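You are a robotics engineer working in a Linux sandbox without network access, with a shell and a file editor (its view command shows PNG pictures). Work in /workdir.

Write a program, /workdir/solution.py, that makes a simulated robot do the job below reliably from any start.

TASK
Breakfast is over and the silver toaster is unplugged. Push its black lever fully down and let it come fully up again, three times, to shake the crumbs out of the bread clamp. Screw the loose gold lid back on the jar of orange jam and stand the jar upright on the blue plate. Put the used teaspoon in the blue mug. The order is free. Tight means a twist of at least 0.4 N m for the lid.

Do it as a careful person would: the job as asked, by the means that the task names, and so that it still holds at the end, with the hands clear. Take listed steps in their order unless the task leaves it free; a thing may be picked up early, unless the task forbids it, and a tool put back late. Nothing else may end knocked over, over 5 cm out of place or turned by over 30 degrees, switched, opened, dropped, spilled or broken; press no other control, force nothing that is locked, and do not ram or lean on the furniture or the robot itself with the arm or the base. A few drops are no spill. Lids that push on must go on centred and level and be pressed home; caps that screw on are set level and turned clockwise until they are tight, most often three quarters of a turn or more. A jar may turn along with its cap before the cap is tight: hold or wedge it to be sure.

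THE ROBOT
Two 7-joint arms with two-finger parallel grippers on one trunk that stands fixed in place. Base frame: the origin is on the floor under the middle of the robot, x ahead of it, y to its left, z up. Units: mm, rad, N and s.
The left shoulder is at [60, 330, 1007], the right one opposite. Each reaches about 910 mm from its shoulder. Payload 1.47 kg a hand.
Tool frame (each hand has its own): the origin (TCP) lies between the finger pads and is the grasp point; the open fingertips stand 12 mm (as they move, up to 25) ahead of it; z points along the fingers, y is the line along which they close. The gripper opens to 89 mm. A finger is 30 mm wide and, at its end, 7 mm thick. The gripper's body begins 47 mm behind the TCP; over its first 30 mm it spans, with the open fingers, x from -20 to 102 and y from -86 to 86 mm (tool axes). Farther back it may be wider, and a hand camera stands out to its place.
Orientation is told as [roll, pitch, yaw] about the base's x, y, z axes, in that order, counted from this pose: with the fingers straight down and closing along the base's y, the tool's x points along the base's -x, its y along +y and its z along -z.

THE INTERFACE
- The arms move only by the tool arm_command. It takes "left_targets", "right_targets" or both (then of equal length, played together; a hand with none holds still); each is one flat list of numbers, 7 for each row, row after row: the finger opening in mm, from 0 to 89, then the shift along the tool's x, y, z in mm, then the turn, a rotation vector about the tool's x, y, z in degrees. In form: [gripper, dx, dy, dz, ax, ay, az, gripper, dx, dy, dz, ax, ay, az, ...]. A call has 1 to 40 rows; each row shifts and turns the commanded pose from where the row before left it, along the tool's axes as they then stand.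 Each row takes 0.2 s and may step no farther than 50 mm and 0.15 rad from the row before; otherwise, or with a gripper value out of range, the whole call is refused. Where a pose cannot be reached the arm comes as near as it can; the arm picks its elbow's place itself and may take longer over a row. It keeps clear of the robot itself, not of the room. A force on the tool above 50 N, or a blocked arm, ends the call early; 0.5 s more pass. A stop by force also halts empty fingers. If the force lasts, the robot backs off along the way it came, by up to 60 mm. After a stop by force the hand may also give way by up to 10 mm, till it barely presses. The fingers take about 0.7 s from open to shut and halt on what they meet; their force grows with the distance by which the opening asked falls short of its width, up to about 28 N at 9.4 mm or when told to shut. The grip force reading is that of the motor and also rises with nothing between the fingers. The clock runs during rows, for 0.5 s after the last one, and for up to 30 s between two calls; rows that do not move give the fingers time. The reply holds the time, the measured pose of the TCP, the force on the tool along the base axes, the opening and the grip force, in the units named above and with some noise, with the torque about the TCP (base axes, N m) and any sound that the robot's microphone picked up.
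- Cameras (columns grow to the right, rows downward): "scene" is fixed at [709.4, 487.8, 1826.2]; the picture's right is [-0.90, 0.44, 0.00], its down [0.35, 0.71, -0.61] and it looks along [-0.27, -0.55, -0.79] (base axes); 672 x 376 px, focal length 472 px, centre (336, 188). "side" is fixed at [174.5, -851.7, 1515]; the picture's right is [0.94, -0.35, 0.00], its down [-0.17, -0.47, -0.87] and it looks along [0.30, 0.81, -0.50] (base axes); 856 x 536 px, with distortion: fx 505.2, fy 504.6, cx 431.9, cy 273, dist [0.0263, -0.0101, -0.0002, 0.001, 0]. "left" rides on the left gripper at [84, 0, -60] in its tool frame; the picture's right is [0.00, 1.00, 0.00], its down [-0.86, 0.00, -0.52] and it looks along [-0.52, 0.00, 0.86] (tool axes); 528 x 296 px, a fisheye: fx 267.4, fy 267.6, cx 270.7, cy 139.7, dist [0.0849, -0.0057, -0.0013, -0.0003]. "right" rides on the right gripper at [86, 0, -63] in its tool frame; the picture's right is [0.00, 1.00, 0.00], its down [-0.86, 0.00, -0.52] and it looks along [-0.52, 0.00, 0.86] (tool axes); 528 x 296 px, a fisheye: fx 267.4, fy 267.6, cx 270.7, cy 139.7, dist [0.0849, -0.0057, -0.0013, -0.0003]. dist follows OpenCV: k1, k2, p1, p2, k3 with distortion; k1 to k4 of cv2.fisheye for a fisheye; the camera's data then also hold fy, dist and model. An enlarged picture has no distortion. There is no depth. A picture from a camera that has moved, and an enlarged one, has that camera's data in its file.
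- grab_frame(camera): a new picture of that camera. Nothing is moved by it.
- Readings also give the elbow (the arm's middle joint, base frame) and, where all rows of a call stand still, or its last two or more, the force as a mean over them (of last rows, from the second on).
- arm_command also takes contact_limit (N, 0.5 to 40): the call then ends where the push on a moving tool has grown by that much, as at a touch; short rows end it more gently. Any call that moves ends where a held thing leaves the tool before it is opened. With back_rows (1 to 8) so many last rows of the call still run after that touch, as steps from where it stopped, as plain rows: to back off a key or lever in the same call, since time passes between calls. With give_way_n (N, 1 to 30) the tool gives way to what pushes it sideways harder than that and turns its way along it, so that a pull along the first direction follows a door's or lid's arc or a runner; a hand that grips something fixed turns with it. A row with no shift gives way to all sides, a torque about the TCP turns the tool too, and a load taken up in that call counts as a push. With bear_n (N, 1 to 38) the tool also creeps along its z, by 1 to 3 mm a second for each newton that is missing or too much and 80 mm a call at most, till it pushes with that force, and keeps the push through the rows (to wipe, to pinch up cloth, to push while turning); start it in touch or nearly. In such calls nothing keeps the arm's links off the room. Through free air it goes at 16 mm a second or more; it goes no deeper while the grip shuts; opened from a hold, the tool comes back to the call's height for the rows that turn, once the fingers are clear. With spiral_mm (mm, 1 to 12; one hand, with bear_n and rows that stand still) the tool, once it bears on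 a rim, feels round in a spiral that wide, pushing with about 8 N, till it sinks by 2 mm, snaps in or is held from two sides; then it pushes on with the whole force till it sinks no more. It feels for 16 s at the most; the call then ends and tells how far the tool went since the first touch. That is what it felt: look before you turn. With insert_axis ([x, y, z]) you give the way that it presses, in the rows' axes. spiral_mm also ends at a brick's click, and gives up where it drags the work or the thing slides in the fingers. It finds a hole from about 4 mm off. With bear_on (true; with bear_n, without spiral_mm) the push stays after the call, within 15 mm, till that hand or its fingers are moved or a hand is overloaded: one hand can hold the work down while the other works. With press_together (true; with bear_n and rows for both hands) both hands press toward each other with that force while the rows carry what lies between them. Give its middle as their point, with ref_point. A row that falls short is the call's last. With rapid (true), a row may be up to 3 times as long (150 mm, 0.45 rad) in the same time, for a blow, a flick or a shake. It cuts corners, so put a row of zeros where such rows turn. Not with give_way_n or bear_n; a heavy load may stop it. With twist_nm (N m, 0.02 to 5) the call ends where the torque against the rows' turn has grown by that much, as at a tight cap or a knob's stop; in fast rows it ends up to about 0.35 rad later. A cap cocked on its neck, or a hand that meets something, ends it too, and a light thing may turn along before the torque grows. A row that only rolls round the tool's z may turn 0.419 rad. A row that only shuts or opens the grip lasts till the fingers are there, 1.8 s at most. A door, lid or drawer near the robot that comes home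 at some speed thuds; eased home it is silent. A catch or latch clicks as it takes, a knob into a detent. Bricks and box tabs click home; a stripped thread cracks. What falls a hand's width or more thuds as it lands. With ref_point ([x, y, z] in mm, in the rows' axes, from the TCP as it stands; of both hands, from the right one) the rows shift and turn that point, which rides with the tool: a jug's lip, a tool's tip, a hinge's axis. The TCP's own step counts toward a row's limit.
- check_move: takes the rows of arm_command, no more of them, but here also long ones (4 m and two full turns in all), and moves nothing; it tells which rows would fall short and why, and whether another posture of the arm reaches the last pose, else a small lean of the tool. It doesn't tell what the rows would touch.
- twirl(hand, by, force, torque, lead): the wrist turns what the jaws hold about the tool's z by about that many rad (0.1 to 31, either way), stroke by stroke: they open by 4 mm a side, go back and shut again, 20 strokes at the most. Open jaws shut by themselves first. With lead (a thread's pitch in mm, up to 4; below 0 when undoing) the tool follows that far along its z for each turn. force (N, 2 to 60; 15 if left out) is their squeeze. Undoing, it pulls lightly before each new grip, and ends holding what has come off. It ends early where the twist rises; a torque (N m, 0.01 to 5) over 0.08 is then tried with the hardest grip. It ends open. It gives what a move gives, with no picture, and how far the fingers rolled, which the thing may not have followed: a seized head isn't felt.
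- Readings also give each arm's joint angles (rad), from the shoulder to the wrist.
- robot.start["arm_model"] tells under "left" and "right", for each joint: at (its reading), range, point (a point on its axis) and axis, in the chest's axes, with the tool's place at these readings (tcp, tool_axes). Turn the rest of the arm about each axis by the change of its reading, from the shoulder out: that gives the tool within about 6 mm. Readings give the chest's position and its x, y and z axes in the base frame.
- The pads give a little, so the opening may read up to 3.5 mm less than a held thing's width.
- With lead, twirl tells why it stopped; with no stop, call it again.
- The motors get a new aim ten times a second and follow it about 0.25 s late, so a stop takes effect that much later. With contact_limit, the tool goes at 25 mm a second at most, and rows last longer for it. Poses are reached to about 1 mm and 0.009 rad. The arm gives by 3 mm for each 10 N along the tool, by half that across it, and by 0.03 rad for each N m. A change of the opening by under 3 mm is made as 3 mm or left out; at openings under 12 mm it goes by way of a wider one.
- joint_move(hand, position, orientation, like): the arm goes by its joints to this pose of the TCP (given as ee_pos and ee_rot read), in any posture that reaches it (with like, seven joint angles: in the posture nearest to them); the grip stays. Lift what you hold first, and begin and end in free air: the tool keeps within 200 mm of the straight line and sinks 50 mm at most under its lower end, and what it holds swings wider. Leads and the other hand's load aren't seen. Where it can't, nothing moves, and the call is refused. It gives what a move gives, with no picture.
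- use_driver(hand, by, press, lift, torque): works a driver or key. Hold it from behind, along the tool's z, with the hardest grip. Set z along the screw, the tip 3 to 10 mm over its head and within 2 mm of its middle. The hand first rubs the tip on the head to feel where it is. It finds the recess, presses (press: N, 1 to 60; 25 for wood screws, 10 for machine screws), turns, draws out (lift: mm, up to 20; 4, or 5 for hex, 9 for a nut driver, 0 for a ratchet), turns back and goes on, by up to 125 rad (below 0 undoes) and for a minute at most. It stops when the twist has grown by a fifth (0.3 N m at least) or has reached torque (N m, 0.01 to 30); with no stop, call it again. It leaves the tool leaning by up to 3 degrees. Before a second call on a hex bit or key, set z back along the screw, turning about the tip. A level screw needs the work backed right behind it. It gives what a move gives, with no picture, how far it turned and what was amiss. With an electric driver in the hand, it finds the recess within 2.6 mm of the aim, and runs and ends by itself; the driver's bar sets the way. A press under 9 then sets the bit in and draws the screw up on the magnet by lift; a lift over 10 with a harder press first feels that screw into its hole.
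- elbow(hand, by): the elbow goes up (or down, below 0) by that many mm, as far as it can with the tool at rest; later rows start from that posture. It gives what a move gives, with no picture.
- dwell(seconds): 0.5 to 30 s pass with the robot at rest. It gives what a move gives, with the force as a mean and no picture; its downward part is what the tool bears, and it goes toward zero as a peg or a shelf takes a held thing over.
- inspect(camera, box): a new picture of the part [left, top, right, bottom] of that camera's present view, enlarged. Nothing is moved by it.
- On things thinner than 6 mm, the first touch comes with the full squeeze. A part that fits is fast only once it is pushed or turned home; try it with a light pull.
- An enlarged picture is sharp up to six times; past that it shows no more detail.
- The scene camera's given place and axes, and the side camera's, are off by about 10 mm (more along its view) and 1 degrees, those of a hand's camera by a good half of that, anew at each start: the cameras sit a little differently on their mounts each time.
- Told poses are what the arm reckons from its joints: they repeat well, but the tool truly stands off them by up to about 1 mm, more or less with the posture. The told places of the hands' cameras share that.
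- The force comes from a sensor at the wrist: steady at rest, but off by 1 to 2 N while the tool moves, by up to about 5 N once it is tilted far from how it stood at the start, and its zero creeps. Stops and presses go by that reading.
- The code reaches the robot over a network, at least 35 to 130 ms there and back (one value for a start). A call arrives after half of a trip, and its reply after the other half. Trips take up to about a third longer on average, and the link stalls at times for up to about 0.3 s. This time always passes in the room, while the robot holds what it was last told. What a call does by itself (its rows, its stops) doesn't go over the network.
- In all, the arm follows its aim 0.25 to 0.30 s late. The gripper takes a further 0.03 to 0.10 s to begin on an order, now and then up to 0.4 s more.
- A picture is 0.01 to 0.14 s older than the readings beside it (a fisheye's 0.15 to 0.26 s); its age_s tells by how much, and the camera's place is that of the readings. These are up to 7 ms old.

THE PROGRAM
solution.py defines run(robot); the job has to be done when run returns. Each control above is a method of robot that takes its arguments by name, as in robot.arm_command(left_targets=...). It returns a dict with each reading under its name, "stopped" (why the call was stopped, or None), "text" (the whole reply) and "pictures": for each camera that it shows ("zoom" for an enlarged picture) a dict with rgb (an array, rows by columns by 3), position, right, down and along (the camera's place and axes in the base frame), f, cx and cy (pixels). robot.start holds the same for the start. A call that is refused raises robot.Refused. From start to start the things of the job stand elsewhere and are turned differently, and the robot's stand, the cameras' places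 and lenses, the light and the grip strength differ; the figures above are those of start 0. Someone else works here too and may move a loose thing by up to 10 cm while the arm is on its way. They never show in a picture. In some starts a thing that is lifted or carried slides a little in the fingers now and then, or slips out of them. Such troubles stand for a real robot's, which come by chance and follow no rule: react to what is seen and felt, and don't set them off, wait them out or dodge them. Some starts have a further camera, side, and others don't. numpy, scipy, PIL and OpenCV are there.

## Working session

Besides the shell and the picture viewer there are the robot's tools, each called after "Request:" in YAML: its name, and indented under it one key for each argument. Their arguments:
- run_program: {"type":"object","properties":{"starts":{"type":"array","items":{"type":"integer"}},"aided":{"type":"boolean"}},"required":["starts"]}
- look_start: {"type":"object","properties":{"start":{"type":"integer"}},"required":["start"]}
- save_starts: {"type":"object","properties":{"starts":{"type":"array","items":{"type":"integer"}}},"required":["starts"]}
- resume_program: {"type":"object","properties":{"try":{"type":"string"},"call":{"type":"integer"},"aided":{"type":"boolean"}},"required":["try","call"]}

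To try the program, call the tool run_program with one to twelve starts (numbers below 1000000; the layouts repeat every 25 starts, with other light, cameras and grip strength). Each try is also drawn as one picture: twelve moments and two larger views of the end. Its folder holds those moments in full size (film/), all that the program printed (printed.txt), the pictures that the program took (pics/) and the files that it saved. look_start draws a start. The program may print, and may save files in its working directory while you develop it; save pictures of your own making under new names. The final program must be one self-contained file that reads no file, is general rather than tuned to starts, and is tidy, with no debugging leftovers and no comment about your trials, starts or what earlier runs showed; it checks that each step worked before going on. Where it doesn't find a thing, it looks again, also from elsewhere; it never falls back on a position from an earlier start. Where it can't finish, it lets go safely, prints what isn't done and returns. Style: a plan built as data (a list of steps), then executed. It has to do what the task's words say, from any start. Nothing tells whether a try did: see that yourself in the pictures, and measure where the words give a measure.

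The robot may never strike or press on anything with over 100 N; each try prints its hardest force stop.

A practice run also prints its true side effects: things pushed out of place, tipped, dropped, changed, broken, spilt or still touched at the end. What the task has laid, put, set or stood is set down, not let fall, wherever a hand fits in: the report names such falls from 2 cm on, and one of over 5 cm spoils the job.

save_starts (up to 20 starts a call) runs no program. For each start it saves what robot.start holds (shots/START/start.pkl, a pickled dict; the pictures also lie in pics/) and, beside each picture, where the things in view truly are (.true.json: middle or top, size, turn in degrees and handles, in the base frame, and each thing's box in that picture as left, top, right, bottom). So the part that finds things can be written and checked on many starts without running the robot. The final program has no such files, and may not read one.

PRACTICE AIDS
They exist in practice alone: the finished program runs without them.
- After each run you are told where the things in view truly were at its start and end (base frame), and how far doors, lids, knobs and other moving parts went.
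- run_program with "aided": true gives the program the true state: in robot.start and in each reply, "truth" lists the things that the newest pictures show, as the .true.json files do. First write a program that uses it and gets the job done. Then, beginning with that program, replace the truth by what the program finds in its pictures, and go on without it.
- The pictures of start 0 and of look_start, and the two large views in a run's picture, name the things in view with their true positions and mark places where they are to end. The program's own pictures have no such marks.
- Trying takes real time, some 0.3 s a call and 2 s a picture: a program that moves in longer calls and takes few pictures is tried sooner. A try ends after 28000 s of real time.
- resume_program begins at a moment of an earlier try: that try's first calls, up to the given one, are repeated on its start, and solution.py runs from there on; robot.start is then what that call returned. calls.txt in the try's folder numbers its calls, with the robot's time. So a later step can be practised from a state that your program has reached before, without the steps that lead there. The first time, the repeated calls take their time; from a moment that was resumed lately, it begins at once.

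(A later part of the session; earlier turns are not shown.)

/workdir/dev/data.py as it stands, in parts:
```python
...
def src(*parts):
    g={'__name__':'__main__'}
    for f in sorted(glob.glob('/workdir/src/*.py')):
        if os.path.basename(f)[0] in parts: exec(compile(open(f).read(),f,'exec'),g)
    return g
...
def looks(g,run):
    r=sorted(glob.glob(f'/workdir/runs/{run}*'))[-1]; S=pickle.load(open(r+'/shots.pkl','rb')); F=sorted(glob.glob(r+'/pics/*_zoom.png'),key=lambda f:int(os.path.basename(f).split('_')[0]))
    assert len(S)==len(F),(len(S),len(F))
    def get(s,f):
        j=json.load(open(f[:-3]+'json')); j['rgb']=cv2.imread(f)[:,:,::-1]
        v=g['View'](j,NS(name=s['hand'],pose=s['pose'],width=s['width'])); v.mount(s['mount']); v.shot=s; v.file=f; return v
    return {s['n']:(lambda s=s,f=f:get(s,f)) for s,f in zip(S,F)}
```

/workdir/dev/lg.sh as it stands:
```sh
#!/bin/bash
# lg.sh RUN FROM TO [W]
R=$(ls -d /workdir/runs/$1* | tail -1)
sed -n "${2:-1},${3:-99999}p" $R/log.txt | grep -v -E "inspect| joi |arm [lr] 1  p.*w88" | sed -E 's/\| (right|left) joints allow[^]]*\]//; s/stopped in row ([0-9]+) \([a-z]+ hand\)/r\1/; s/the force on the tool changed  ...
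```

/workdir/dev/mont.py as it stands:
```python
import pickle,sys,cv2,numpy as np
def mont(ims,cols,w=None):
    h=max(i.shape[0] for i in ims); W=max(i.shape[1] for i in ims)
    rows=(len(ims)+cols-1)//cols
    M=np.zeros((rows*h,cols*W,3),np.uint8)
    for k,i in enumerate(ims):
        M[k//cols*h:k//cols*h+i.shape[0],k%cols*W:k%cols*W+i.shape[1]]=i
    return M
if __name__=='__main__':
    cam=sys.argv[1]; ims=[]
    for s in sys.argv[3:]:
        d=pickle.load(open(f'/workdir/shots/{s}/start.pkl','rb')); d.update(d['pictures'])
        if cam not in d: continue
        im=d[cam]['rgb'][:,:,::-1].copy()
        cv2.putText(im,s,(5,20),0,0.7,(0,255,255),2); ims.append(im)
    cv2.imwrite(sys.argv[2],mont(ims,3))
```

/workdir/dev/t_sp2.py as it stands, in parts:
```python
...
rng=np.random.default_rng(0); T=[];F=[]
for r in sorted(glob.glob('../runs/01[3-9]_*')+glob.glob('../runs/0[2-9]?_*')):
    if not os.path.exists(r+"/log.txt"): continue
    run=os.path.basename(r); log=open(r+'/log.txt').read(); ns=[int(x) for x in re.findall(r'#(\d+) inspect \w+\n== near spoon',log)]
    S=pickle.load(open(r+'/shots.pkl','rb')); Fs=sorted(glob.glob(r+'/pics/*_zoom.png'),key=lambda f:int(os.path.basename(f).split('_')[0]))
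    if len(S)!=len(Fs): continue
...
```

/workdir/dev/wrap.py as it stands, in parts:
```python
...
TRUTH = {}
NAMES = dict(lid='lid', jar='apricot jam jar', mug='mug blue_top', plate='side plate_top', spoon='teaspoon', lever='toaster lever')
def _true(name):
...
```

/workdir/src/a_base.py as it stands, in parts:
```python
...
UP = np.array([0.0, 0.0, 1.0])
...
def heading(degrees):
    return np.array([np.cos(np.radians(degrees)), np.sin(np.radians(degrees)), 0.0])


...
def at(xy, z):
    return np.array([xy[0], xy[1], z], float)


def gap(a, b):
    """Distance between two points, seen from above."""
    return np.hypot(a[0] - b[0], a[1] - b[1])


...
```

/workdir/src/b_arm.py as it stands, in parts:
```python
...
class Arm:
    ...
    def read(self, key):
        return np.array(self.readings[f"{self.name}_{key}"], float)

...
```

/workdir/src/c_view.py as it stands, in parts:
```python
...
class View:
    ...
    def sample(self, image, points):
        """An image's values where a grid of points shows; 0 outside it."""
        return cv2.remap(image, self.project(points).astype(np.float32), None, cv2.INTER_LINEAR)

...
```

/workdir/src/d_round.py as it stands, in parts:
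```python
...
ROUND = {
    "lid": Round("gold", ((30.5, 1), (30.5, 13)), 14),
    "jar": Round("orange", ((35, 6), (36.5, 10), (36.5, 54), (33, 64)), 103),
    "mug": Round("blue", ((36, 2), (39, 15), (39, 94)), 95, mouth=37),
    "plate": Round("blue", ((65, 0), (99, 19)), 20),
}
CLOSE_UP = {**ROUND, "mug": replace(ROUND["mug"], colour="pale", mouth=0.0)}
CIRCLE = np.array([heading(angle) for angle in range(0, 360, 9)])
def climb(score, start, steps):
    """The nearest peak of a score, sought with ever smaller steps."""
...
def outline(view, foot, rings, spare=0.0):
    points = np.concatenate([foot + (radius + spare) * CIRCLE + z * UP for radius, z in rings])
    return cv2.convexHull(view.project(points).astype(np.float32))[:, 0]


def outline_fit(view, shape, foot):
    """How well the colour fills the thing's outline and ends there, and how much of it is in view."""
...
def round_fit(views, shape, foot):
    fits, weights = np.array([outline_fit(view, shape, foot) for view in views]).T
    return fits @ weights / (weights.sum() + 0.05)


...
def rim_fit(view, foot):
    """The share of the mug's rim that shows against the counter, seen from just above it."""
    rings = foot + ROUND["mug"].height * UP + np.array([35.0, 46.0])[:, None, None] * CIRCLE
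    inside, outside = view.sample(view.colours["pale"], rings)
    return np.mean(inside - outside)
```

Request:
run_program:
  starts: [25,26,27,28,38,39]
  aided: true

```text
start 25: the program ran to its end; ended at 926 s after 447 calls; force stops 0; side effects: none; picture: runs/031_start25/film.png
truly, at the start (base frame, mm): toaster lever middle [881.0, 70.0, 1041.0], slid to -0.0 (shut 0.0, open 76.0); apricot jam jar middle [552.0, -107.0, 966.0], turned 132.0 degrees; side plate top [470.0, 205.0, 921.0], turned -168.0 degrees; teaspoon middle [430.0, -412.0, 922.0], turned -80.0 degrees; mug blue top [713.0, -156.0, 922.0], turned 72.0 degrees; side plate middle [470.0, 205.0, 925.0], turned -168.0 degrees; lid middle [500.0, 20.0, 922.0], turned -90.0 degrees
truly, at the end (base frame, mm): toaster lever middle [881.0, 70.0, 1041.0], slid to -0.0 (shut 0.0, open 76.0); apricot jam jar middle [552.0, -107.0, 966.0], turned 132.0 degrees; side plate top [470.0, 205.0, 921.0], turned -168.0 degrees; teaspoon middle [605.0, -206.0, 923.0], turned -54.0 degrees; mug blue top [713.0, -156.0, 922.0], turned 72.0 degrees; third tripod leg middle [405.0, 585.0, 958.0], turned to 2.7 degrees (shut 0.0, open 52.0); second tripod leg middle [408.0, 572.0, 928.0], turned to 2.2 degrees (shut 0.0, open 52.0); first tripod leg middle [404.0, 615.0, 930.0], turned to 7.7 degrees (shut 0.0, open 52.0)
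truly, parts that move: toaster lever slides from 0 (shut) to 76 (open) mm: -0 at the start, -0 to -0 on the way, -0 at the end; third tripod leg turns from 0 (shut) to 52 (open) degrees: 2.7 at the start, 2.7 to 2.7 on the way, 2.7 at the end; second tripod leg turns from 0 (shut) to 52 (open) degrees: 2.2 at the start, 2.2 to 2.2 on the way, 2.2 at the end; first tripod leg turns from 0 (shut) to 52 (open) degrees: 7.7 at the start, 7.7 to 7.7 on the way, 7.7 at the end; kettle lid turns from 0 (shut) to 82 (open) degrees: -0 at the start, -0 to -0 on the way, -0 at the end; kettle switch turns from 0 (shut) to 14 (open) degrees: 0 at the start, 0 to 0 on the way, 0 at the end; toaster browning dial turns from 0 (shut) to 250 (open) degrees: 100 at the start, 100 to 100 on the way, 100 at the end; toaster cancel button slides from 0 (shut) to 2 (open) mm: -0 at the start, -0 to -0 on the way, -0 at the end
Setback-no: spoon
Setback: the fingers missed the spoon
Setback-no: spoon
Setback: the right arm was stopped: FORCED DROP at [ 500.2 -333.3 1084.5]
Setback-no: spoon
Setback: the right arm was stopped: FORCED DROP at [ 579.6 -244.9 1084.4]
Setback-no: spoon
Setback: there is no way to bring the spoon out in the open
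Setback-no: spoon
Setback: there is no way to bring the spoon out in the open
Setback-no: spoon
Setback: there is no way to bring the spoon out in the open
Setback-no: spoon
Setback: there is no way to bring the spoon out in the open
Setback-no: spoon
Setback: there is no way to bring the spoon out in the open
Setback-no: spoon
Setback: there is no way to bring the spoon out in the open
Setback-no: spoon
Setback: there is no way to bring the spoon out in the open
Setback-no: spoon
Not done: lay the teaspoon where a hand can take it; put the teaspoon in the blue mug

start 26: the program ran to its end; ended at 701 s after 373 calls; force stops 0; side effects: none; picture: runs/031_start26/film.png
truly, at the start (base frame, mm): toaster lever middle [931.0, 120.0, 1041.0], slid to -0.0 (shut 0.0, open 76.0); apricot jam jar middle [691.0, 77.0, 966.0], turned -175.0 degrees; side plate top [524.0, 479.0, 921.0], turned -82.0 degrees; teaspoon middle [536.0, -97.0, 922.0], turned -64.0 degrees; mug blue top [617.0, -400.0, 922.0], turned -126.0 degrees
truly, at the end (base frame, mm): toaster lever middle [931.0, 120.0, 1041.0], slid to -0.0 (shut 0.0, open 76.0); apricot jam jar middle [691.0, 77.0, 966.0], turned -175.0 degrees; side plate top [524.0, 479.0, 921.0], turned -82.0 degrees; teaspoon middle [631.0, -391.0, 984.0], turned -139.0 degrees; mug blue top [617.0, -400.0, 922.0], turned -126.0 degrees; third tripod leg middle [455.0, 635.0, 958.0], turned to 2.7 degrees (shut 0.0, open 52.0); side plate middle [524.0, 479.0, 925.0], turned -82.0 degrees; second tripod leg middle [458.0, 622.0, 928.0], turned to 2.2 degrees (shut 0.0, open 52.0); first tripod leg middle [454.0, 665.0, 930.0], turned to 7.7 degrees (shut 0.0, open 52.0)
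truly, parts that move: toaster lever slides from 0 (shut) to 76 (open) mm: -0 at the start, -0 to -0 on the way, -0 at the end; third tripod leg turns from 0 (shut) to 52 (open) degrees: 2.7 at the start, 2.7 to 2.7 on the way, 2.7 at the end; second tripod leg turns from 0 (shut) to 52 (open) degrees: 2.2 at the start, 2.2 to 2.2 on the way, 2.2 at the end; first tripod leg turns from 0 (shut) to 52 (open) degrees: 7.7 at the start, 7.7 to 7.7 on the way, 7.7 at the end; kettle switch turns from 0 (shut) to 14 (open) degrees: 0 at the start, 0 to 0 on the way, 0 at the end; kettle lid turns from 0 (shut) to 82 (open) degrees: -0 at the start, -0 to -0 on the way, -0 at the end; toaster browning dial turns from 0 (shut) to 250 (open) degrees: 100 at the start, 100 to 100 on the way, 100 at the end; toaster cancel button slides from 0 (shut) to 2 (open) mm: -0 at the start, -0 to -0 on the way, -0 at the end
Setback-no: spoon
Setback: the right arm was stopped: FORCED DROP at [ 524.8  -73.6 1062.3]
Setback-no: spoon
Setback: the spoon is not seen where it was
Setback-no: spoon
Setback: the right arm was stopped: FORCED DROP at [ 550.4 -188.2 1084.1]
Setback-no: spoon
Setback: the right arm was stopped: stopped in row 7 (right hand): the held thing left the tool; the commanded pose is now the measured one
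Setback-no: spoon
Setback: the right arm was stopped: FORCED DROP at [ 548.8 -191.5 1084.6]
Setback-no: spoon
Setback-no: spoon
The job is done.

start 27: the program ran to its end; ended at 756 s after 347 calls; force stops 0; side effects: none; picture: runs/031_start27/film.png
truly, at the start (base frame, mm): toaster lever middle [831.0, 20.0, 1041.0], slid to -0.0 (shut 0.0, open 76.0); apricot jam jar middle [617.0, -96.0, 966.0], turned 20.0 degrees; side plate top [415.0, 163.0, 921.0], turned -13.0 degrees; teaspoon middle [462.0, -287.0, 922.0], turned 91.0 degrees; mug blue top [466.0, -477.0, 922.0], turned -139.0 degrees; third tripod leg middle [355.0, 535.0, 958.0], turned to 2.7 degrees (shut 0.0, open 52.0); first tripod leg middle [354.0, 565.0, 930.0], turned to 7.7 degrees (shut 0.0, open 52.0); second tripod leg middle [358.0, 522.0, 928.0], turned to 2.2 degrees (shut 0.0, open 52.0); phone tripod middle [541.0, 560.0, 948.0], turned 97.0 degrees; tripod extension middle [590.0, 565.0, 951.0], slid to 0.0 (shut 0.0, open 150.0); lid middle [450.0, -30.0, 922.0], turned -90.0 degrees; phone clamp jaw middle [714.0, 580.0, 991.0], slid to -0.0 (shut 0.0, open 28.0); tripod thumb screw middle [678.0, 604.0, 956.0], turned to 0.0 degrees (shut 0.0, open 120.0); tripod head middle [703.0, 578.0, 947.0], turned to 85.0 degrees (shut 0.0, open 85.0); mug middle [452.0, -489.0, 962.0], turned -139.0 degrees
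truly, at the end (base frame, mm): toaster lever middle [831.0, 20.0, 1041.0], slid to -0.0 (shut 0.0, open 76.0); apricot jam jar middle [617.0, -96.0, 966.0], turned 20.0 degrees; side plate top [415.0, 163.0, 921.0], turned -13.0 degrees; teaspoon middle [494.0, -386.0, 922.0], turned 49.0 degrees; mug blue top [466.0, -477.0, 922.0], turned -139.0 degrees; third tripod leg middle [355.0, 535.0, 958.0], turned to 2.7 degrees (shut 0.0, open 52.0); mug middle [452.0, -489.0, 962.0], turned -139.0 degrees; second tripod leg middle [358.0, 522.0, 928.0], turned to 2.2 degrees (shut 0.0, open 52.0); first tripod leg middle [354.0, 565.0, 930.0], turned to 7.7 degrees (shut 0.0, open 52.0); phone tripod middle [541.0, 560.0, 948.0], turned 97.0 degrees
truly, parts that move: toaster lever slides from 0 (shut) to 76 (open) mm: -0 at the start, -0 to -0 on the way, -0 at the end; third tripod leg turns from 0 (shut) to 52 (open) degrees: 2.7 at the start, 2.7 to 2.7 on the way, 2.7 at the end; first tripod leg turns from 0 (shut) to 52 (open) degrees: 7.7 at the start, 7.7 to 7.7 on the way, 7.7 at the end; second tripod leg turns from 0 (shut) to 52 (open) degrees: 2.2 at the start, 2.2 to 2.2 on the way, 2.2 at the end; tripod extension slides from 0 (shut) to 150 (open) mm: 0 at the start, 0 to 0 on the way, 0 at the end; phone clamp jaw slides from 0 (shut) to 28 (open) mm: -0 at the start, -0 to -0 on the way, -0 at the end; tripod thumb screw turns from 0 (shut) to 120 (open) degrees: 0 at the start, 0 to 0 on the way, 0 at the end; tripod head turns from 0 (shut) to 85 (open) degrees: 85 at the start, 85 to 85 on the way, 85 at the end
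Setback-no: spoon
Setback: the mug is not seen where it was
Setback-no: spoon
Setback: there is no way to bring the spoon out in the open
Setback-no: spoon
Setback: there is no way to bring the spoon out in the open
Setback-no: spoon
Setback: there is no way to bring the spoon out in the open
Setback-no: spoon
Setback: there is no way to bring the spoon out in the open
Setback-no: spoon
Setback: there is no way to bring the spoon out in the open
Setback-no: spoon
Setback: there is no way to bring the spoon out in the open
Setback-no: spoon
Setback: there is no way to bring the spoon out in the open
Setback-no: spoon
Not done: lay the teaspoon where a hand can take it; put the teaspoon in the blue mug

start 28: the program ran to its end; ended at 808 s after 451 calls; force stops 0; side effects: none; picture: runs/031_start28/film.png
truly, at the start (base frame, mm): toaster lever middle [881.0, 70.0, 1041.0], slid to -0.0 (shut 0.0, open 76.0); apricot jam jar middle [464.0, 134.0, 966.0], turned -179.0 degrees; side plate top [491.0, 312.0, 921.0], turned 88.0 degrees; teaspoon middle [682.0, -100.0, 922.0], turned 79.0 degrees; mug blue top [472.0, -186.0, 922.0], turned -176.0 degrees; mug middle [454.0, -187.0, 962.0], turned -176.0 degrees; lid middle [500.0, 20.0, 922.0], turned -90.0 degrees; side plate middle [491.0, 312.0, 925.0], turned 88.0 degrees
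truly, at the end (base frame, mm): toaster lever middle [881.0, 70.0, 1041.0], slid to -0.0 (shut 0.0, open 76.0); apricot jam jar middle [464.0, 134.0, 966.0], turned -179.0 degrees; side plate top [491.0, 312.0, 921.0], turned 88.0 degrees; teaspoon middle [485.0, -200.0, 984.0], turned 136.0 degrees; mug blue top [472.0, -186.0, 922.0], turned -176.0 degrees; third tripod leg middle [405.0, 585.0, 958.0], turned to 2.7 degrees (shut 0.0, open 52.0); second tripod leg middle [408.0, 572.0, 928.0], turned to 2.2 degrees (shut 0.0, open 52.0); first tripod leg middle [404.0, 615.0, 930.0], turned to 7.7 degrees (shut 0.0, open 52.0); side plate middle [491.0, 312.0, 925.0], turned 88.0 degrees; mug middle [454.0, -187.0, 962.0], turned -176.0 degrees
truly, parts that move: toaster lever slides from 0 (shut) to 76 (open) mm: -0 at the start, -0 to -0 on the way, -0 at the end; third tripod leg turns from 0 (shut) to 52 (open) degrees: 2.7 at the start, 2.7 to 2.7 on the way, 2.7 at the end; second tripod leg turns from 0 (shut) to 52 (open) degrees: 2.2 at the start, 2.2 to 2.2 on the way, 2.2 at the end; first tripod leg turns from 0 (shut) to 52 (open) degrees: 7.7 at the start, 7.7 to 7.7 on the way, 7.7 at the end; kettle lid turns from 0 (shut) to 82 (open) degrees: -0 at the start, -0 to -0 on the way, -0 at the end; kettle switch turns from 0 (shut) to 14 (open) degrees: 0 at the start, 0 to 0 on the way, 0 at the end; toaster browning dial turns from 0 (shut) to 250 (open) degrees: 100 at the start, 100 to 100 on the way, 100 at the end; toaster cancel button slides from 0 (shut) to 2 (open) mm: -0 at the start, -0 to -0 on the way, -0 at the end
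Setback-no: spoon
Setback: the right arm was stopped: FORCED DROP at [ 650.  -136.2 1078.6]
Setback-no: spoon
Setback: the right arm was stopped: FORCED DROP at [ 572.7 -159.6 1084.5]
Setback-no: spoon
Setback: the right arm was stopped: FORCED DROP at [ 528.5 -188.3 1086.7]
Setback-no: spoon
Setback: the spoon was not found
Setback-no: spoon
Setback: the spoon was not found
Setback-no: spoon
Setback: the spoon was not found
Setback-no: spoon
Setback: the spoon was not found
Setback-no: spoon
Setback: the spoon was not found
Setback-no: spoon
Setback: the spoon was not found
Setback-no: spoon
Setback: the spoon was not found
Setback-no: spoon
Not done: lay the teaspoon where a hand can take it; put the teaspoon in the blue mug

start 38: the program ran to its end; ended at 671 s after 392 calls; force stops 0; side effects: none; picture: runs/031_start38/film.png
truly, at the start (base frame, mm): toaster lever middle [881.0, 70.0, 1041.0], slid to -0.0 (shut 0.0, open 76.0); apricot jam jar middle [723.0, -160.0, 966.0], turned -8.0 degrees; side plate top [486.0, 401.0, 921.0], turned -96.0 degrees; teaspoon middle [563.0, -323.0, 922.0], turned 90.0 degrees; mug blue top [473.0, -173.0, 922.0], turned 87.0 degrees; mug middle [474.0, -155.0, 962.0], turned 87.0 degrees; lid middle [500.0, 20.0, 922.0], turned -90.0 degrees
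truly, at the end (base frame, mm): toaster lever middle [881.0, 70.0, 1041.0], slid to -0.0 (shut 0.0, open 76.0); apricot jam jar middle [723.0, -160.0, 966.0], turned -8.0 degrees; side plate top [486.0, 401.0, 921.0], turned -96.0 degrees; teaspoon middle [492.0, -172.0, 983.0], turned 174.0 degrees; mug blue top [478.0, -173.0, 922.0], turned 96.0 degrees; third tripod leg middle [405.0, 585.0, 958.0], turned to 2.7 degrees (shut 0.0, open 52.0); second tripod leg middle [408.0, 572.0, 928.0], turned to 2.2 degrees (shut 0.0, open 52.0); side plate middle [486.0, 401.0, 925.0], turned -96.0 degrees; first tripod leg middle [404.0, 615.0, 930.0], turned to 7.7 degrees (shut 0.0, open 52.0)
truly, parts that move: toaster lever slides from 0 (shut) to 76 (open) mm: -0 at the start, -0 to -0 on the way, -0 at the end; third tripod leg turns from 0 (shut) to 52 (open) degrees: 2.7 at the start, 2.7 to 2.7 on the way, 2.7 at the end; second tripod leg turns from 0 (shut) to 52 (open) degrees: 2.2 at the start, 2.2 to 2.2 on the way, 2.2 at the end; first tripod leg turns from 0 (shut) to 52 (open) degrees: 7.7 at the start, 7.7 to 7.7 on the way, 7.7 at the end; kettle lid turns from 0 (shut) to 82 (open) degrees: -0 at the start, -0 to -0 on the way, -0 at the end; kettle switch turns from 0 (shut) to 14 (open) degrees: 0 at the start, 0 to 0 on the way, 0 at the end; toaster browning dial turns from 0 (shut) to 250 (open) degrees: 100 at the start, 100 to 100 on the way, 100 at the end; toaster cancel button slides from 0 (shut) to 2 (open) mm: -0 at the start, -0 to -0 on the way, -0 at the end
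Setback-no: spoon
Setback: the fingers missed the spoon
Setback-no: spoon
Setback: the right arm was stopped: FORCED DROP at [ 526.6 -292.9 1084.1]
Setback-no: spoon
Setback: the right arm was stopped: FORCED DROP at [ 461.8 -208.  1098.2]
Setback-no: spoon
Setback: the right arm was stopped: stopped in row 5 (right hand): the held thing left the tool; the commanded pose is now the measured one
Setback-no: spoon
Setback: the right arm was stopped: FORCED DROP at [ 449.5 -186.5 1103.9]
Setback-no: spoon
Setback-no: spoon
The job is done.

start 39: the program ran to its end; ended at 974 s after 441 calls; force stops 0; side effects: none; picture: runs/031_start39/film.png
truly, at the start (base frame, mm): toaster lever middle [831.0, 70.0, 1041.0], slid to -0.0 (shut 0.0, open 76.0); apricot jam jar middle [699.0, -231.0, 966.0], turned -87.0 degrees; side plate top [439.0, 380.0, 921.0], turned 79.0 degrees; teaspoon middle [508.0, -203.0, 922.0], turned -2.0 degrees; mug blue top [490.0, -461.0, 922.0], turned -62.0 degrees; lid middle [450.0, 20.0, 922.0], turned -90.0 degrees; side plate middle [439.0, 380.0, 925.0], turned 79.0 degrees; mug middle [498.0, -477.0, 962.0], turned -62.0 degrees
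truly, at the end (base frame, mm): toaster lever middle [831.0, 70.0, 1041.0], slid to -0.0 (shut 0.0, open 76.0); apricot jam jar middle [699.0, -231.0, 966.0], turned -87.0 degrees; side plate top [439.0, 380.0, 921.0], turned 79.0 degrees; teaspoon middle [560.0, -397.0, 923.0], turned -169.0 degrees; mug blue top [490.0, -461.0, 922.0], turned -62.0 degrees; third tripod leg middle [355.0, 585.0, 958.0], turned to 2.7 degrees (shut 0.0, open 52.0); mug middle [498.0, -477.0, 962.0], turned -62.0 degrees; second tripod leg middle [358.0, 572.0, 928.0], turned to 2.2 degrees (shut 0.0, open 52.0); side plate middle [439.0, 380.0, 925.0], turned 79.0 degrees; first tripod leg middle [354.0, 615.0, 930.0], turned to 7.7 degrees (shut 0.0, open 52.0); phone tripod middle [541.0, 610.0, 948.0], turned 97.0 degrees
truly, parts that move: toaster lever slides from 0 (shut) to 76 (open) mm: -0 at the start, -0 to -0 on the way, -0 at the end; third tripod leg turns from 0 (shut) to 52 (open) degrees: 2.7 at the start, 2.7 to 2.7 on the way, 2.7 at the end; second tripod leg turns from 0 (shut) to 52 (open) degrees: 2.2 at the start, 2.2 to 2.2 on the way, 2.2 at the end; first tripod leg turns from 0 (shut) to 52 (open) degrees: 7.7 at the start, 7.7 to 7.7 on the way, 7.7 at the end; kettle switch turns from 0 (shut) to 14 (open) degrees: 0 at the start, 0 to 0 on the way, 0 at the end; toaster browning dial turns from 0 (shut) to 250 (open) degrees: 100 at the start, 100 to 100 on the way, 100 at the end; kettle lid turns from 0 (shut) to 82 (open) degrees: -0 at the start, -0 to -0 on the way, -0 at the end; toaster cancel button slides from 0 (shut) to 2 (open) mm: -0 at the start, -0 to -0 on the way, -0 at the end
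Setback-no: spoon
Setback: the spoon is not seen where it was
Setback-no: spoon
Setback: the right arm was stopped: FORCED DROP at [ 502.4 -275.  1084.6]
Setback-no: spoon
Setback: the right arm was stopped: FORCED DROP at [ 434.4 -447.  1109.5]
Setback-no: spoon
Setback: there is no way to bring the spoon out in the open
Setback-no: spoon
Setback: there is no way to bring the spoon out in the open
Setback-no: spoon
Setback: there is no way to bring the spoon out in the open
Setback-no: spoon
Setback: there is no way to bring the spoon out in the open
Setback-no: spoon
Setback: there is no way to bring the spoon out in the open
Setback-no: spoon
Setback: there is no way to bring the spoon out in the open
Setback-no: spoon
Setback: there is no way to bring the spoon out in the open
Setback-no: spoon
Not done: lay the teaspoon where a hand can take it; put the teaspoon in the blue mug
```

```bash
cd /workdir; dev/lg.sh 031_start27 1 150 170 | awk '/STEP put/{p=1} p{print} /STEP lay/{if(p)exit}'
```

```text
== STEP put the teaspoon in the blue mug
#43 98s arm r 1  p[300.0,-429.9,1280.4] F[-0.1,0.3,-0.5] T[-0.04,-0.03,-0.01] w33.7  
#45 103s arm r 5  p[462.9,-324.0,1053.3] F[0.1,0.4,0.0] T[-0.07,0.01,-0.01] w33.7  
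#46 103s arm r 1  p[463.0,-324.1,1053.3] F[0.1,0.4,0.0] T[-0.05,0.01,-0.01] w33.7  
== near spoon [462.1,-284.5,914.8] err [0.1,2.5]
#48 107s arm r 14 {'contact_limit': 4} p[462.9,-315.7,998.4] F[-0.2,0.0,-0.3] T[0.0,-0.04,-0.01] w33.7  
#49 108s arm r 1  p[462.8,-315.9,998.6] F[-0.2,0.1,-0.1] T[-0.01,-0.03,-0.01] w33.7  
== near spoon [462.1,-285.0,914.8] err [0.1,2.0]
#51 111s arm r 14 {'contact_limit': 4} p[462.4,-307.1,944.5] F[0.1,0.1,0.4] T[-0.03,0.01,-0.01] w33.7  
#52 112s arm r 1  p[462.5,-307.4,947.9] F[0.0,0.0,0.0] T[0.0,0.0,0.0] w33.7  
#53 113s arm r 1  p[462.5,-307.6,947.8] F[-0.3,0.3,0.2] T[-0.05,-0.05,-0.01] w21.6  
#54 115s arm r 7 {'contact_limit': 3} p[462.6,-307.5,942.2] F[0.0,0.5,0.9] T[-0.08,0.02,0.0] w21.6 STOP r6: touch
#55 116s arm r 1  p[462.6,-307.5,943.2] F[-0.1,0.4,-0.2] T[-0.05,-0.02,0.0] w21.6  
#56 116s arm r 1  p[462.6,-307.5,943.0] F[0.0,0.4,-0.3] T[-0.05,0.0,-0.01] w8.0  
#57 118s arm r 2  p[462.1,-307.6,963.7] F[-0.2,0.1,-0.1] T[-0.04,-0.04,-0.02] w8.0  
#58 120s arm r 7  p[462.1,-308.9,1084.8] F[-0.2,0.2,-0.6] T[-0.04,-0.03,-0.01] w8.0  
#59 121s arm r 4  p[463.1,-381.2,1084.8] F[-0.2,0.7,-0.8] T[-0.11,-0.03,-0.01] w8.0  
#60 122s arm r 2  p[463.2,-381.3,1085.1] F[0.3,0.2,-0.1] T[-0.05,0.04,0.0] w8.0  
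#61 123s arm r 2  p[463.2,-381.4,1084.6] F[0.0,0.2,-0.4] T[-0.04,0.0,0.0] w8.0  
#62 124s arm r 2  p[463.0,-380.8,1085.1] F[0.1,0.5,-0.3] T[-0.07,0.01,0.0] w8.0  
#63 127s arm r 13  p[421.0,-383.2,1126.8] F[0.3,0.3,-1.5] T[-0.11,-0.06,-0.03] w8.0  
#64 128s arm r 1  p[421.0,-383.2,1126.7] F[0.4,0.3,-1.6] T[-0.12,-0.06,-0.03] w8.0  
== near mug None
Setback: the mug is not seen where it was
#67 132s arm r 13  p[463.6,-381.3,1085.2] F[-0.4,0.2,-0.4] T[-0.04,-0.08,0.0] w8.0  
#68 133s arm r 2  p[463.8,-381.6,1085.2] F[0.3,0.2,-0.3] T[-0.03,0.04,0.0] w8.0  
#69 134s arm r 2  p[463.4,-381.8,1085.1] F[-0.3,-0.2,-0.4] T[0.03,-0.04,-0.01] w8.0  
#70 135s arm r 2  p[463.3,-381.5,1084.7] F[0.1,0.0,-0.1] T[-0.01,0.01,0.0] w8.0  
#71 137s arm r 7  p[462.4,-324.2,1084.6] F[-0.2,0.1,-0.1] T[-0.01,-0.04,-0.01] w22.4  
#72 138s arm r 3  p[462.5,-324.4,1084.7] F[-0.4,0.3,0.0] T[-0.03,-0.05,-0.01] w0.0  
#73 140s arm r 1  p[462.5,-324.5,1084.6] F[-0.2,0.2,-0.2] T[-0.02,-0.04,-0.01] w32.8  
#74 140s arm r 2  p[462.0,-331.7,1139.8] F[-0.1,0.3,0.1] T[-0.04,-0.02,0.0] w32.8  
#75 142s arm r 2  p[462.7,-332.0,1189.6] F[-0.4,0.1,-0.3] T[0.0,-0.08,-0.02] w32.8  
== SURVEY level 914.8 bowl 48 handle 222
==     plate [414.9,162.8,914.8] err [-0.1,-0.2]
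==     mug [465.2,-476.0,914.8] err [-0.8,1.0]
==     lever [711.0,20.6,1076.8] err [-1.0,0.6]
==     spoon [493.7,-385.7,914.8] err [-0.3,0.3]
==     jar [613.9,-95.9,914.8] err [-3.1,0.1]
==     lid [449.9,-29.5,914.8] err [-0.1,0.5]
Setback-no: spoon [494.0,-386.0,922.0] 49.0 18 found
== STEP lay the teaspoon where a hand can take it
```

```bash
cd /workdir/dev; cat > t_mug2.py <<'EOF'
from data import *
g=src(*'abcdef'); globals().update({k:v for k,v in g.items() if k!='__name__'})
import re
rows=[]
for r in sorted(glob.glob('../runs/01[6-9]_*')+glob.glob('../runs/0[2-9]?_*')):
    if not os.path.exists(r+'/log.txt'): continue
    run=os.path.basename(r); log=open(r+'/log.txt').read(); ns=[int(x) for x in re.findall(r'#(\d+) inspect \w+\n== near mug',log)]
    if not ns: continue
    try: L=looks(g,run)
    except AssertionError: continue
    for n in ns:
        v=L[n](); lev,P,bb=v.shot['kitchen']; old=P['mug']; o=[]
        for shape in (CLOSE_UP['mug'],ROUND['mug'],replace(ROUND['mug'],mouth=0.)):
            xy,fit=climb(lambda xy: round_fit([v],shape,at(xy,lev)),old[:2],(6,3,1.5,.7,.3)); o+=[round(fit,2),round(gap(xy,v.shot['truth']['mug blue_top']['top']),1)]
        rows.append((o,run,n,v))
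rows.sort(key=lambda r:r[0][0])
for r in rows[:10]+rows[-2:]: print([float(x) for x in r[0]],r[1],r[2])
A=np.array([r[0] for r in rows]); print(len(A),A.min(0),np.median(A,0),A.max(0))
ims=[]
for r in rows[:3]:
    v=r[3]; ims+=[cv2.resize(v.rgb[:,:,::-1],None,fx=.5,fy=.5)]+[cv2.resize(cv2.cvtColor((v.colours[c]*v.clear*255).astype(np.uint8),cv2.COLOR_GRAY2BGR),None,fx=.5,fy=.5) for c in('pale','blue')]
cv2.imwrite('m.png',mont(ims,3))
EOF
python t_mug2.py
```

```text
[0.21, 1.4, 0.41, 3.4, 0.22, 4.3] 018_start46 285
[0.27, 1.3, 0.67, 1.0, 0.42, 1.1] 018_start43 261
[0.3, 13.1, 0.24, 2.3, 0.02, 17.3] 031_start27 65
[0.44, 3.4, 0.48, 1.5, 0.28, 60.0] 016_start11 347
[0.53, 1.2, 0.5, 2.9, 0.04, 29.3] 017_start14 390
[0.55, 2.5, 0.47, 2.6, 0.05, 30.3] 022_start67 351
[0.56, 1.2, 0.56, 1.1, 0.15, 51.3] 017_start17 350
[0.56, 1.1, 0.52, 0.9, 0.11, 52.9] 022_start77 352
[0.56, 1.3, 0.56, 0.9, 0.16, 51.8] 026_start17 350
[0.58, 7.2, 0.55, 0.5, 0.14, 10.9] 016_start10 348
[0.67, 2.5, 0.54, 0.7, -0.0, 0.8] 026_start97 350
[0.7, 1.3, 0.55, 2.4, 0.09, 2.3] 031_start26 331
33 [ 0.21  0.1   0.24  0.4  -0.02  0.3 ] [ 0.61  2.    0.53  1.1   0.06 28.4 ] [ 0.7  13.1   0.67  3.4   0.42 60.  ]
```

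View /workdir/dev/m.png

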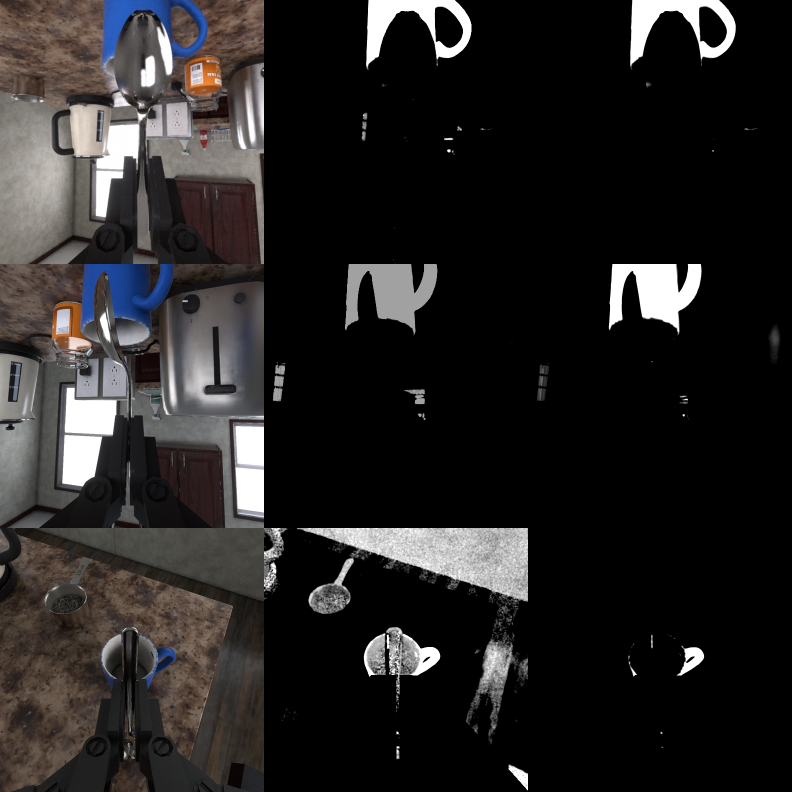

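```bash
cd /workdir/dev; cat > t_mug3.py <<'EOF'
from data import *
g=src(*'abcdef'); globals().update({k:v for k,v in g.items() if k!='__name__'})
ims=[]
for run,n in (('031_start27',65),('022_start77',352),('016_start11',347),('016_start10',348)):
    v=looks(g,run)[n](); lev,P,bb=v.shot['kitchen']; t=at(v.shot['truth']['mug blue_top']['top'],lev)
    print(run,outline_fit(v,CLOSE_UP['mug'],t),outline_fit(v,CLOSE_UP['mug'],P['mug']),outline_fit(v,ROUND['mug'],t), np.median(v.colours['cool']), v.rgb.shape)
    im=v.rgb[:,:,::-1].copy(); im[v.clear==0]//=2; im[v.clear==0,2]=90
    for sp in (0,7): cv2.polylines(im,[outline(v,t,ROUND['mug'].rings,sp).astype(np.int32)],True,(0,255,0))
    ims+=[cv2.resize(im,None,fx=.6,fy=.6),cv2.resize(cv2.cvtColor((v.colours['pale']*255).astype(np.uint8),cv2.COLOR_GRAY2BGR),None,fx=.6,fy=.6)]
cv2.imwrite('m.png',mont(ims,4))
EOF
python t_mug3.py
```

```text
031_start27 (np.float64(0.2597983596281504), np.float64(0.5195134934713417)) (np.float64(0.1903256230621077), np.float64(0.5091776289007776)) (np.float64(0.21021188863744256), np.float64(0.5195134934713417)) -0.12800467 (528, 528, 3)
022_start77 (np.float64(0.5577786540889109), np.float64(0.7833858380137758)) (np.float64(0.5426393006476129), np.float64(0.7806271119356251)) (np.float64(0.5240263055681484), np.float64(0.7833858380137758)) -0.08580053 (528, 528, 3)
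016_start11 (np.float64(0.35578440735899053), np.float64(0.7370844688087622)) (np.float64(0.34313520559035116), np.float64(0.7423069528443207)) (np.float64(0.47375136889970026), np.float64(0.7370844688087622)) -0.13001609 (528, 528, 3)
016_start10 (np.float64(0.5259661511053408), np.float64(0.9313749976725588)) (np.float64(0.4888763440818124), np.float64(0.9227442530927222)) (np.float64(0.5763108453663088), np.float64(0.9313749976725588)) -0.1709969 (528, 528, 3)
```

View /workdir/dev/m.png

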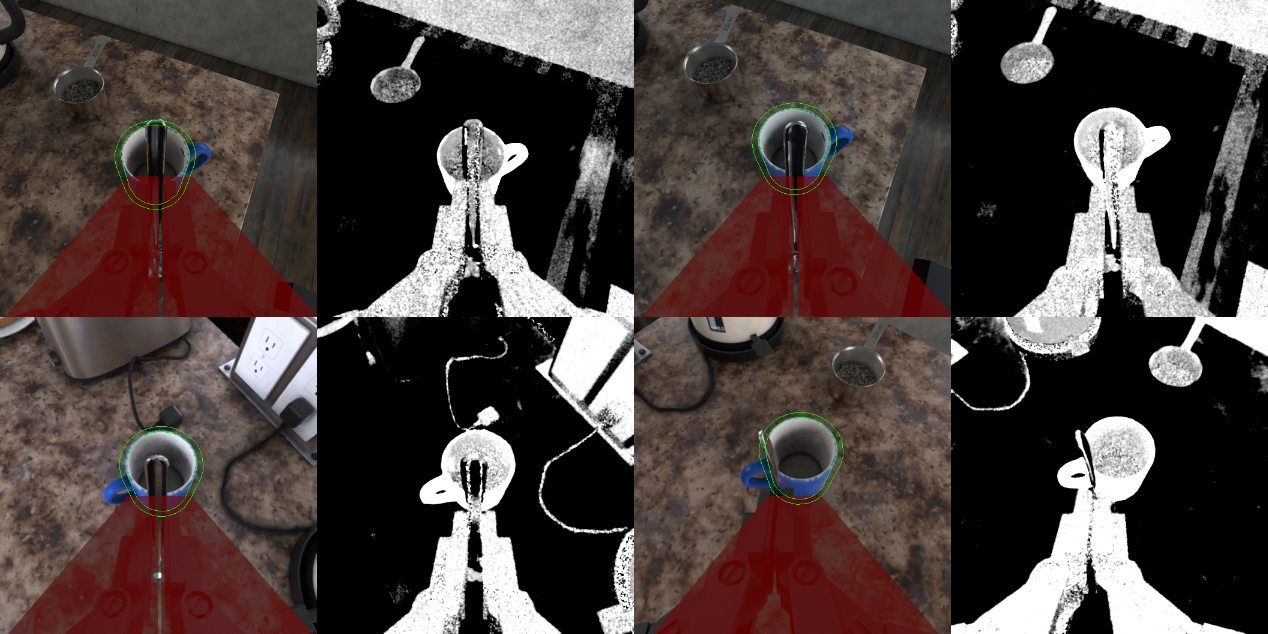

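```bash
cd /workdir/dev; cat > t_mug4.py <<'EOF'
from data import *
g=src(*'abcdef'); globals().update({k:v for k,v in g.items() if k!='__name__'})
import re
def rim(view, foot, ri, ro):
    rings = foot + ROUND["mug"].height * UP + np.array([ri, ro])[:, None, None] * CIRCLE
    inside, outside = view.sample(view.colours["pale"], rings)
    seen = view.sample(view.clear, rings).min(0)
    return (inside - outside) @ seen / max(seen.sum(), len(CIRCLE) / 3)
D={'near':[],'inplace':[]}
for r in sorted(glob.glob('../runs/01[679]_*')+glob.glob('../runs/0[2-9]?_*')):
    if not os.path.exists(r+'/log.txt'): continue
    run=os.path.basename(r); log=open(r+'/log.txt').read()
    for kind in D:
        ns=[int(x) for x in re.findall(r'#(\d+) inspect \w+\n== '+kind+' mug',log)]
        if not ns: continue
        try: L=looks(g,run)
        except AssertionError: continue
        D[kind]+=[(run,n,L[n]()) for n in ns]
rng=np.random.default_rng(0)
for kind in D:
  for ri,ro in ((35,46),(37,45),(37,48),(34,43)):
    R=[];F=[]
    for run,n,v in D[kind]:
        lev,P,bb=v.shot['kitchen']; old=P['mug']; t=v.shot['truth']['mug blue_top']['top']; sc=lambda xy: rim(v,at(xy,lev),ri,ro)
        xy,fit=climb(sc,old[:2],(6,3,1.5,.7)); R.append((sc(old[:2]),fit,gap(xy,t),gap(old,t),rim_fit(v,old)))
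        F.append([max(sc(old[:2]+d*heading(a)[:2]) for a in range(0,360,30)) for d in (15,25,40,70,100)])
    R=np.array(R); print(kind,len(R),ri,ro,'min',R.min(0),'med',np.median(R,0),'max',R.max(0),'\n     wrong',np.max(F,0),np.median(F,0))
EOF
python t_mug4.py
```

```text
near 31 35 46 min [0.46 0.55 0.77 0.18 0.35] med [0.79 0.87 3.72 1.28 0.68] max [0.93 0.98 6.69 2.57 0.78] 
     wrong [0.43 0.33 0.27 0.47 0.27] [0.32 0.22 0.18 0.19 0.04]
near 31 37 45 min [0.57 0.61 0.61 0.18 0.35] med [0.81 0.86 3.33 1.28 0.68] max [0.93 0.98 6.12 2.57 0.78] 
     wrong [0.34 0.26 0.25 0.48 0.2 ] [0.25 0.17 0.14 0.13 0.03]
near 31 37 48 min [0.61 0.66 0.47 0.18 0.35] med [0.86 0.91 3.15 1.28 0.68] max [0.94 1.   6.64 2.57 0.78] 
     wrong [0.43 0.31 0.27 0.5  0.25] [0.34 0.23 0.16 0.14 0.04]
near 31 34 43 min [0.37 0.45 0.49 0.18 0.35] med [0.66 0.72 2.66 1.28 0.68] max [0.89 0.89 4.71 2.57 0.78] 
     wrong [0.38 0.27 0.23 0.41 0.19] [0.27 0.17 0.15 0.16 0.04]
inplace 30 35 46 min [0.   0.3  2.17 0.14 0.53] med [0.74 0.91 3.99 2.1  0.66] max [0.93 1.   7.38 7.19 0.86] 
     wrong [0.45 0.35 0.37 0.3  0.23] [0.31 0.21 0.15 0.04 0.01]
inplace 30 37 45 min [0.3  0.38 0.41 0.14 0.53] med [0.8  0.89 2.41 2.1  0.66] max [1.   1.   4.9  7.19 0.86] 
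     wrong [0.36 0.31 0.3  0.21 0.2 ] [0.28 0.15 0.12 0.03 0.02]
inplace 30 37 48 min [0.3  0.38 0.6  0.14 0.53] med [0.8  0.91 2.29 2.1  0.66] max [1.   1.   4.9  7.19 0.86] 
     wrong [0.78 0.43 0.3  0.35 0.19] [0.3  0.21 0.15 0.02 0.01]
inplace 30 34 43 min [0.   0.3  2.28 0.14 0.53] med [0.63 0.9  4.88 2.1  0.66] max [0.93 1.   8.54 7.19 0.86] 
     wrong [0.44 0.37 0.36 0.28 0.3 ] [0.29 0.19 0.12 0.04 0.02]
```

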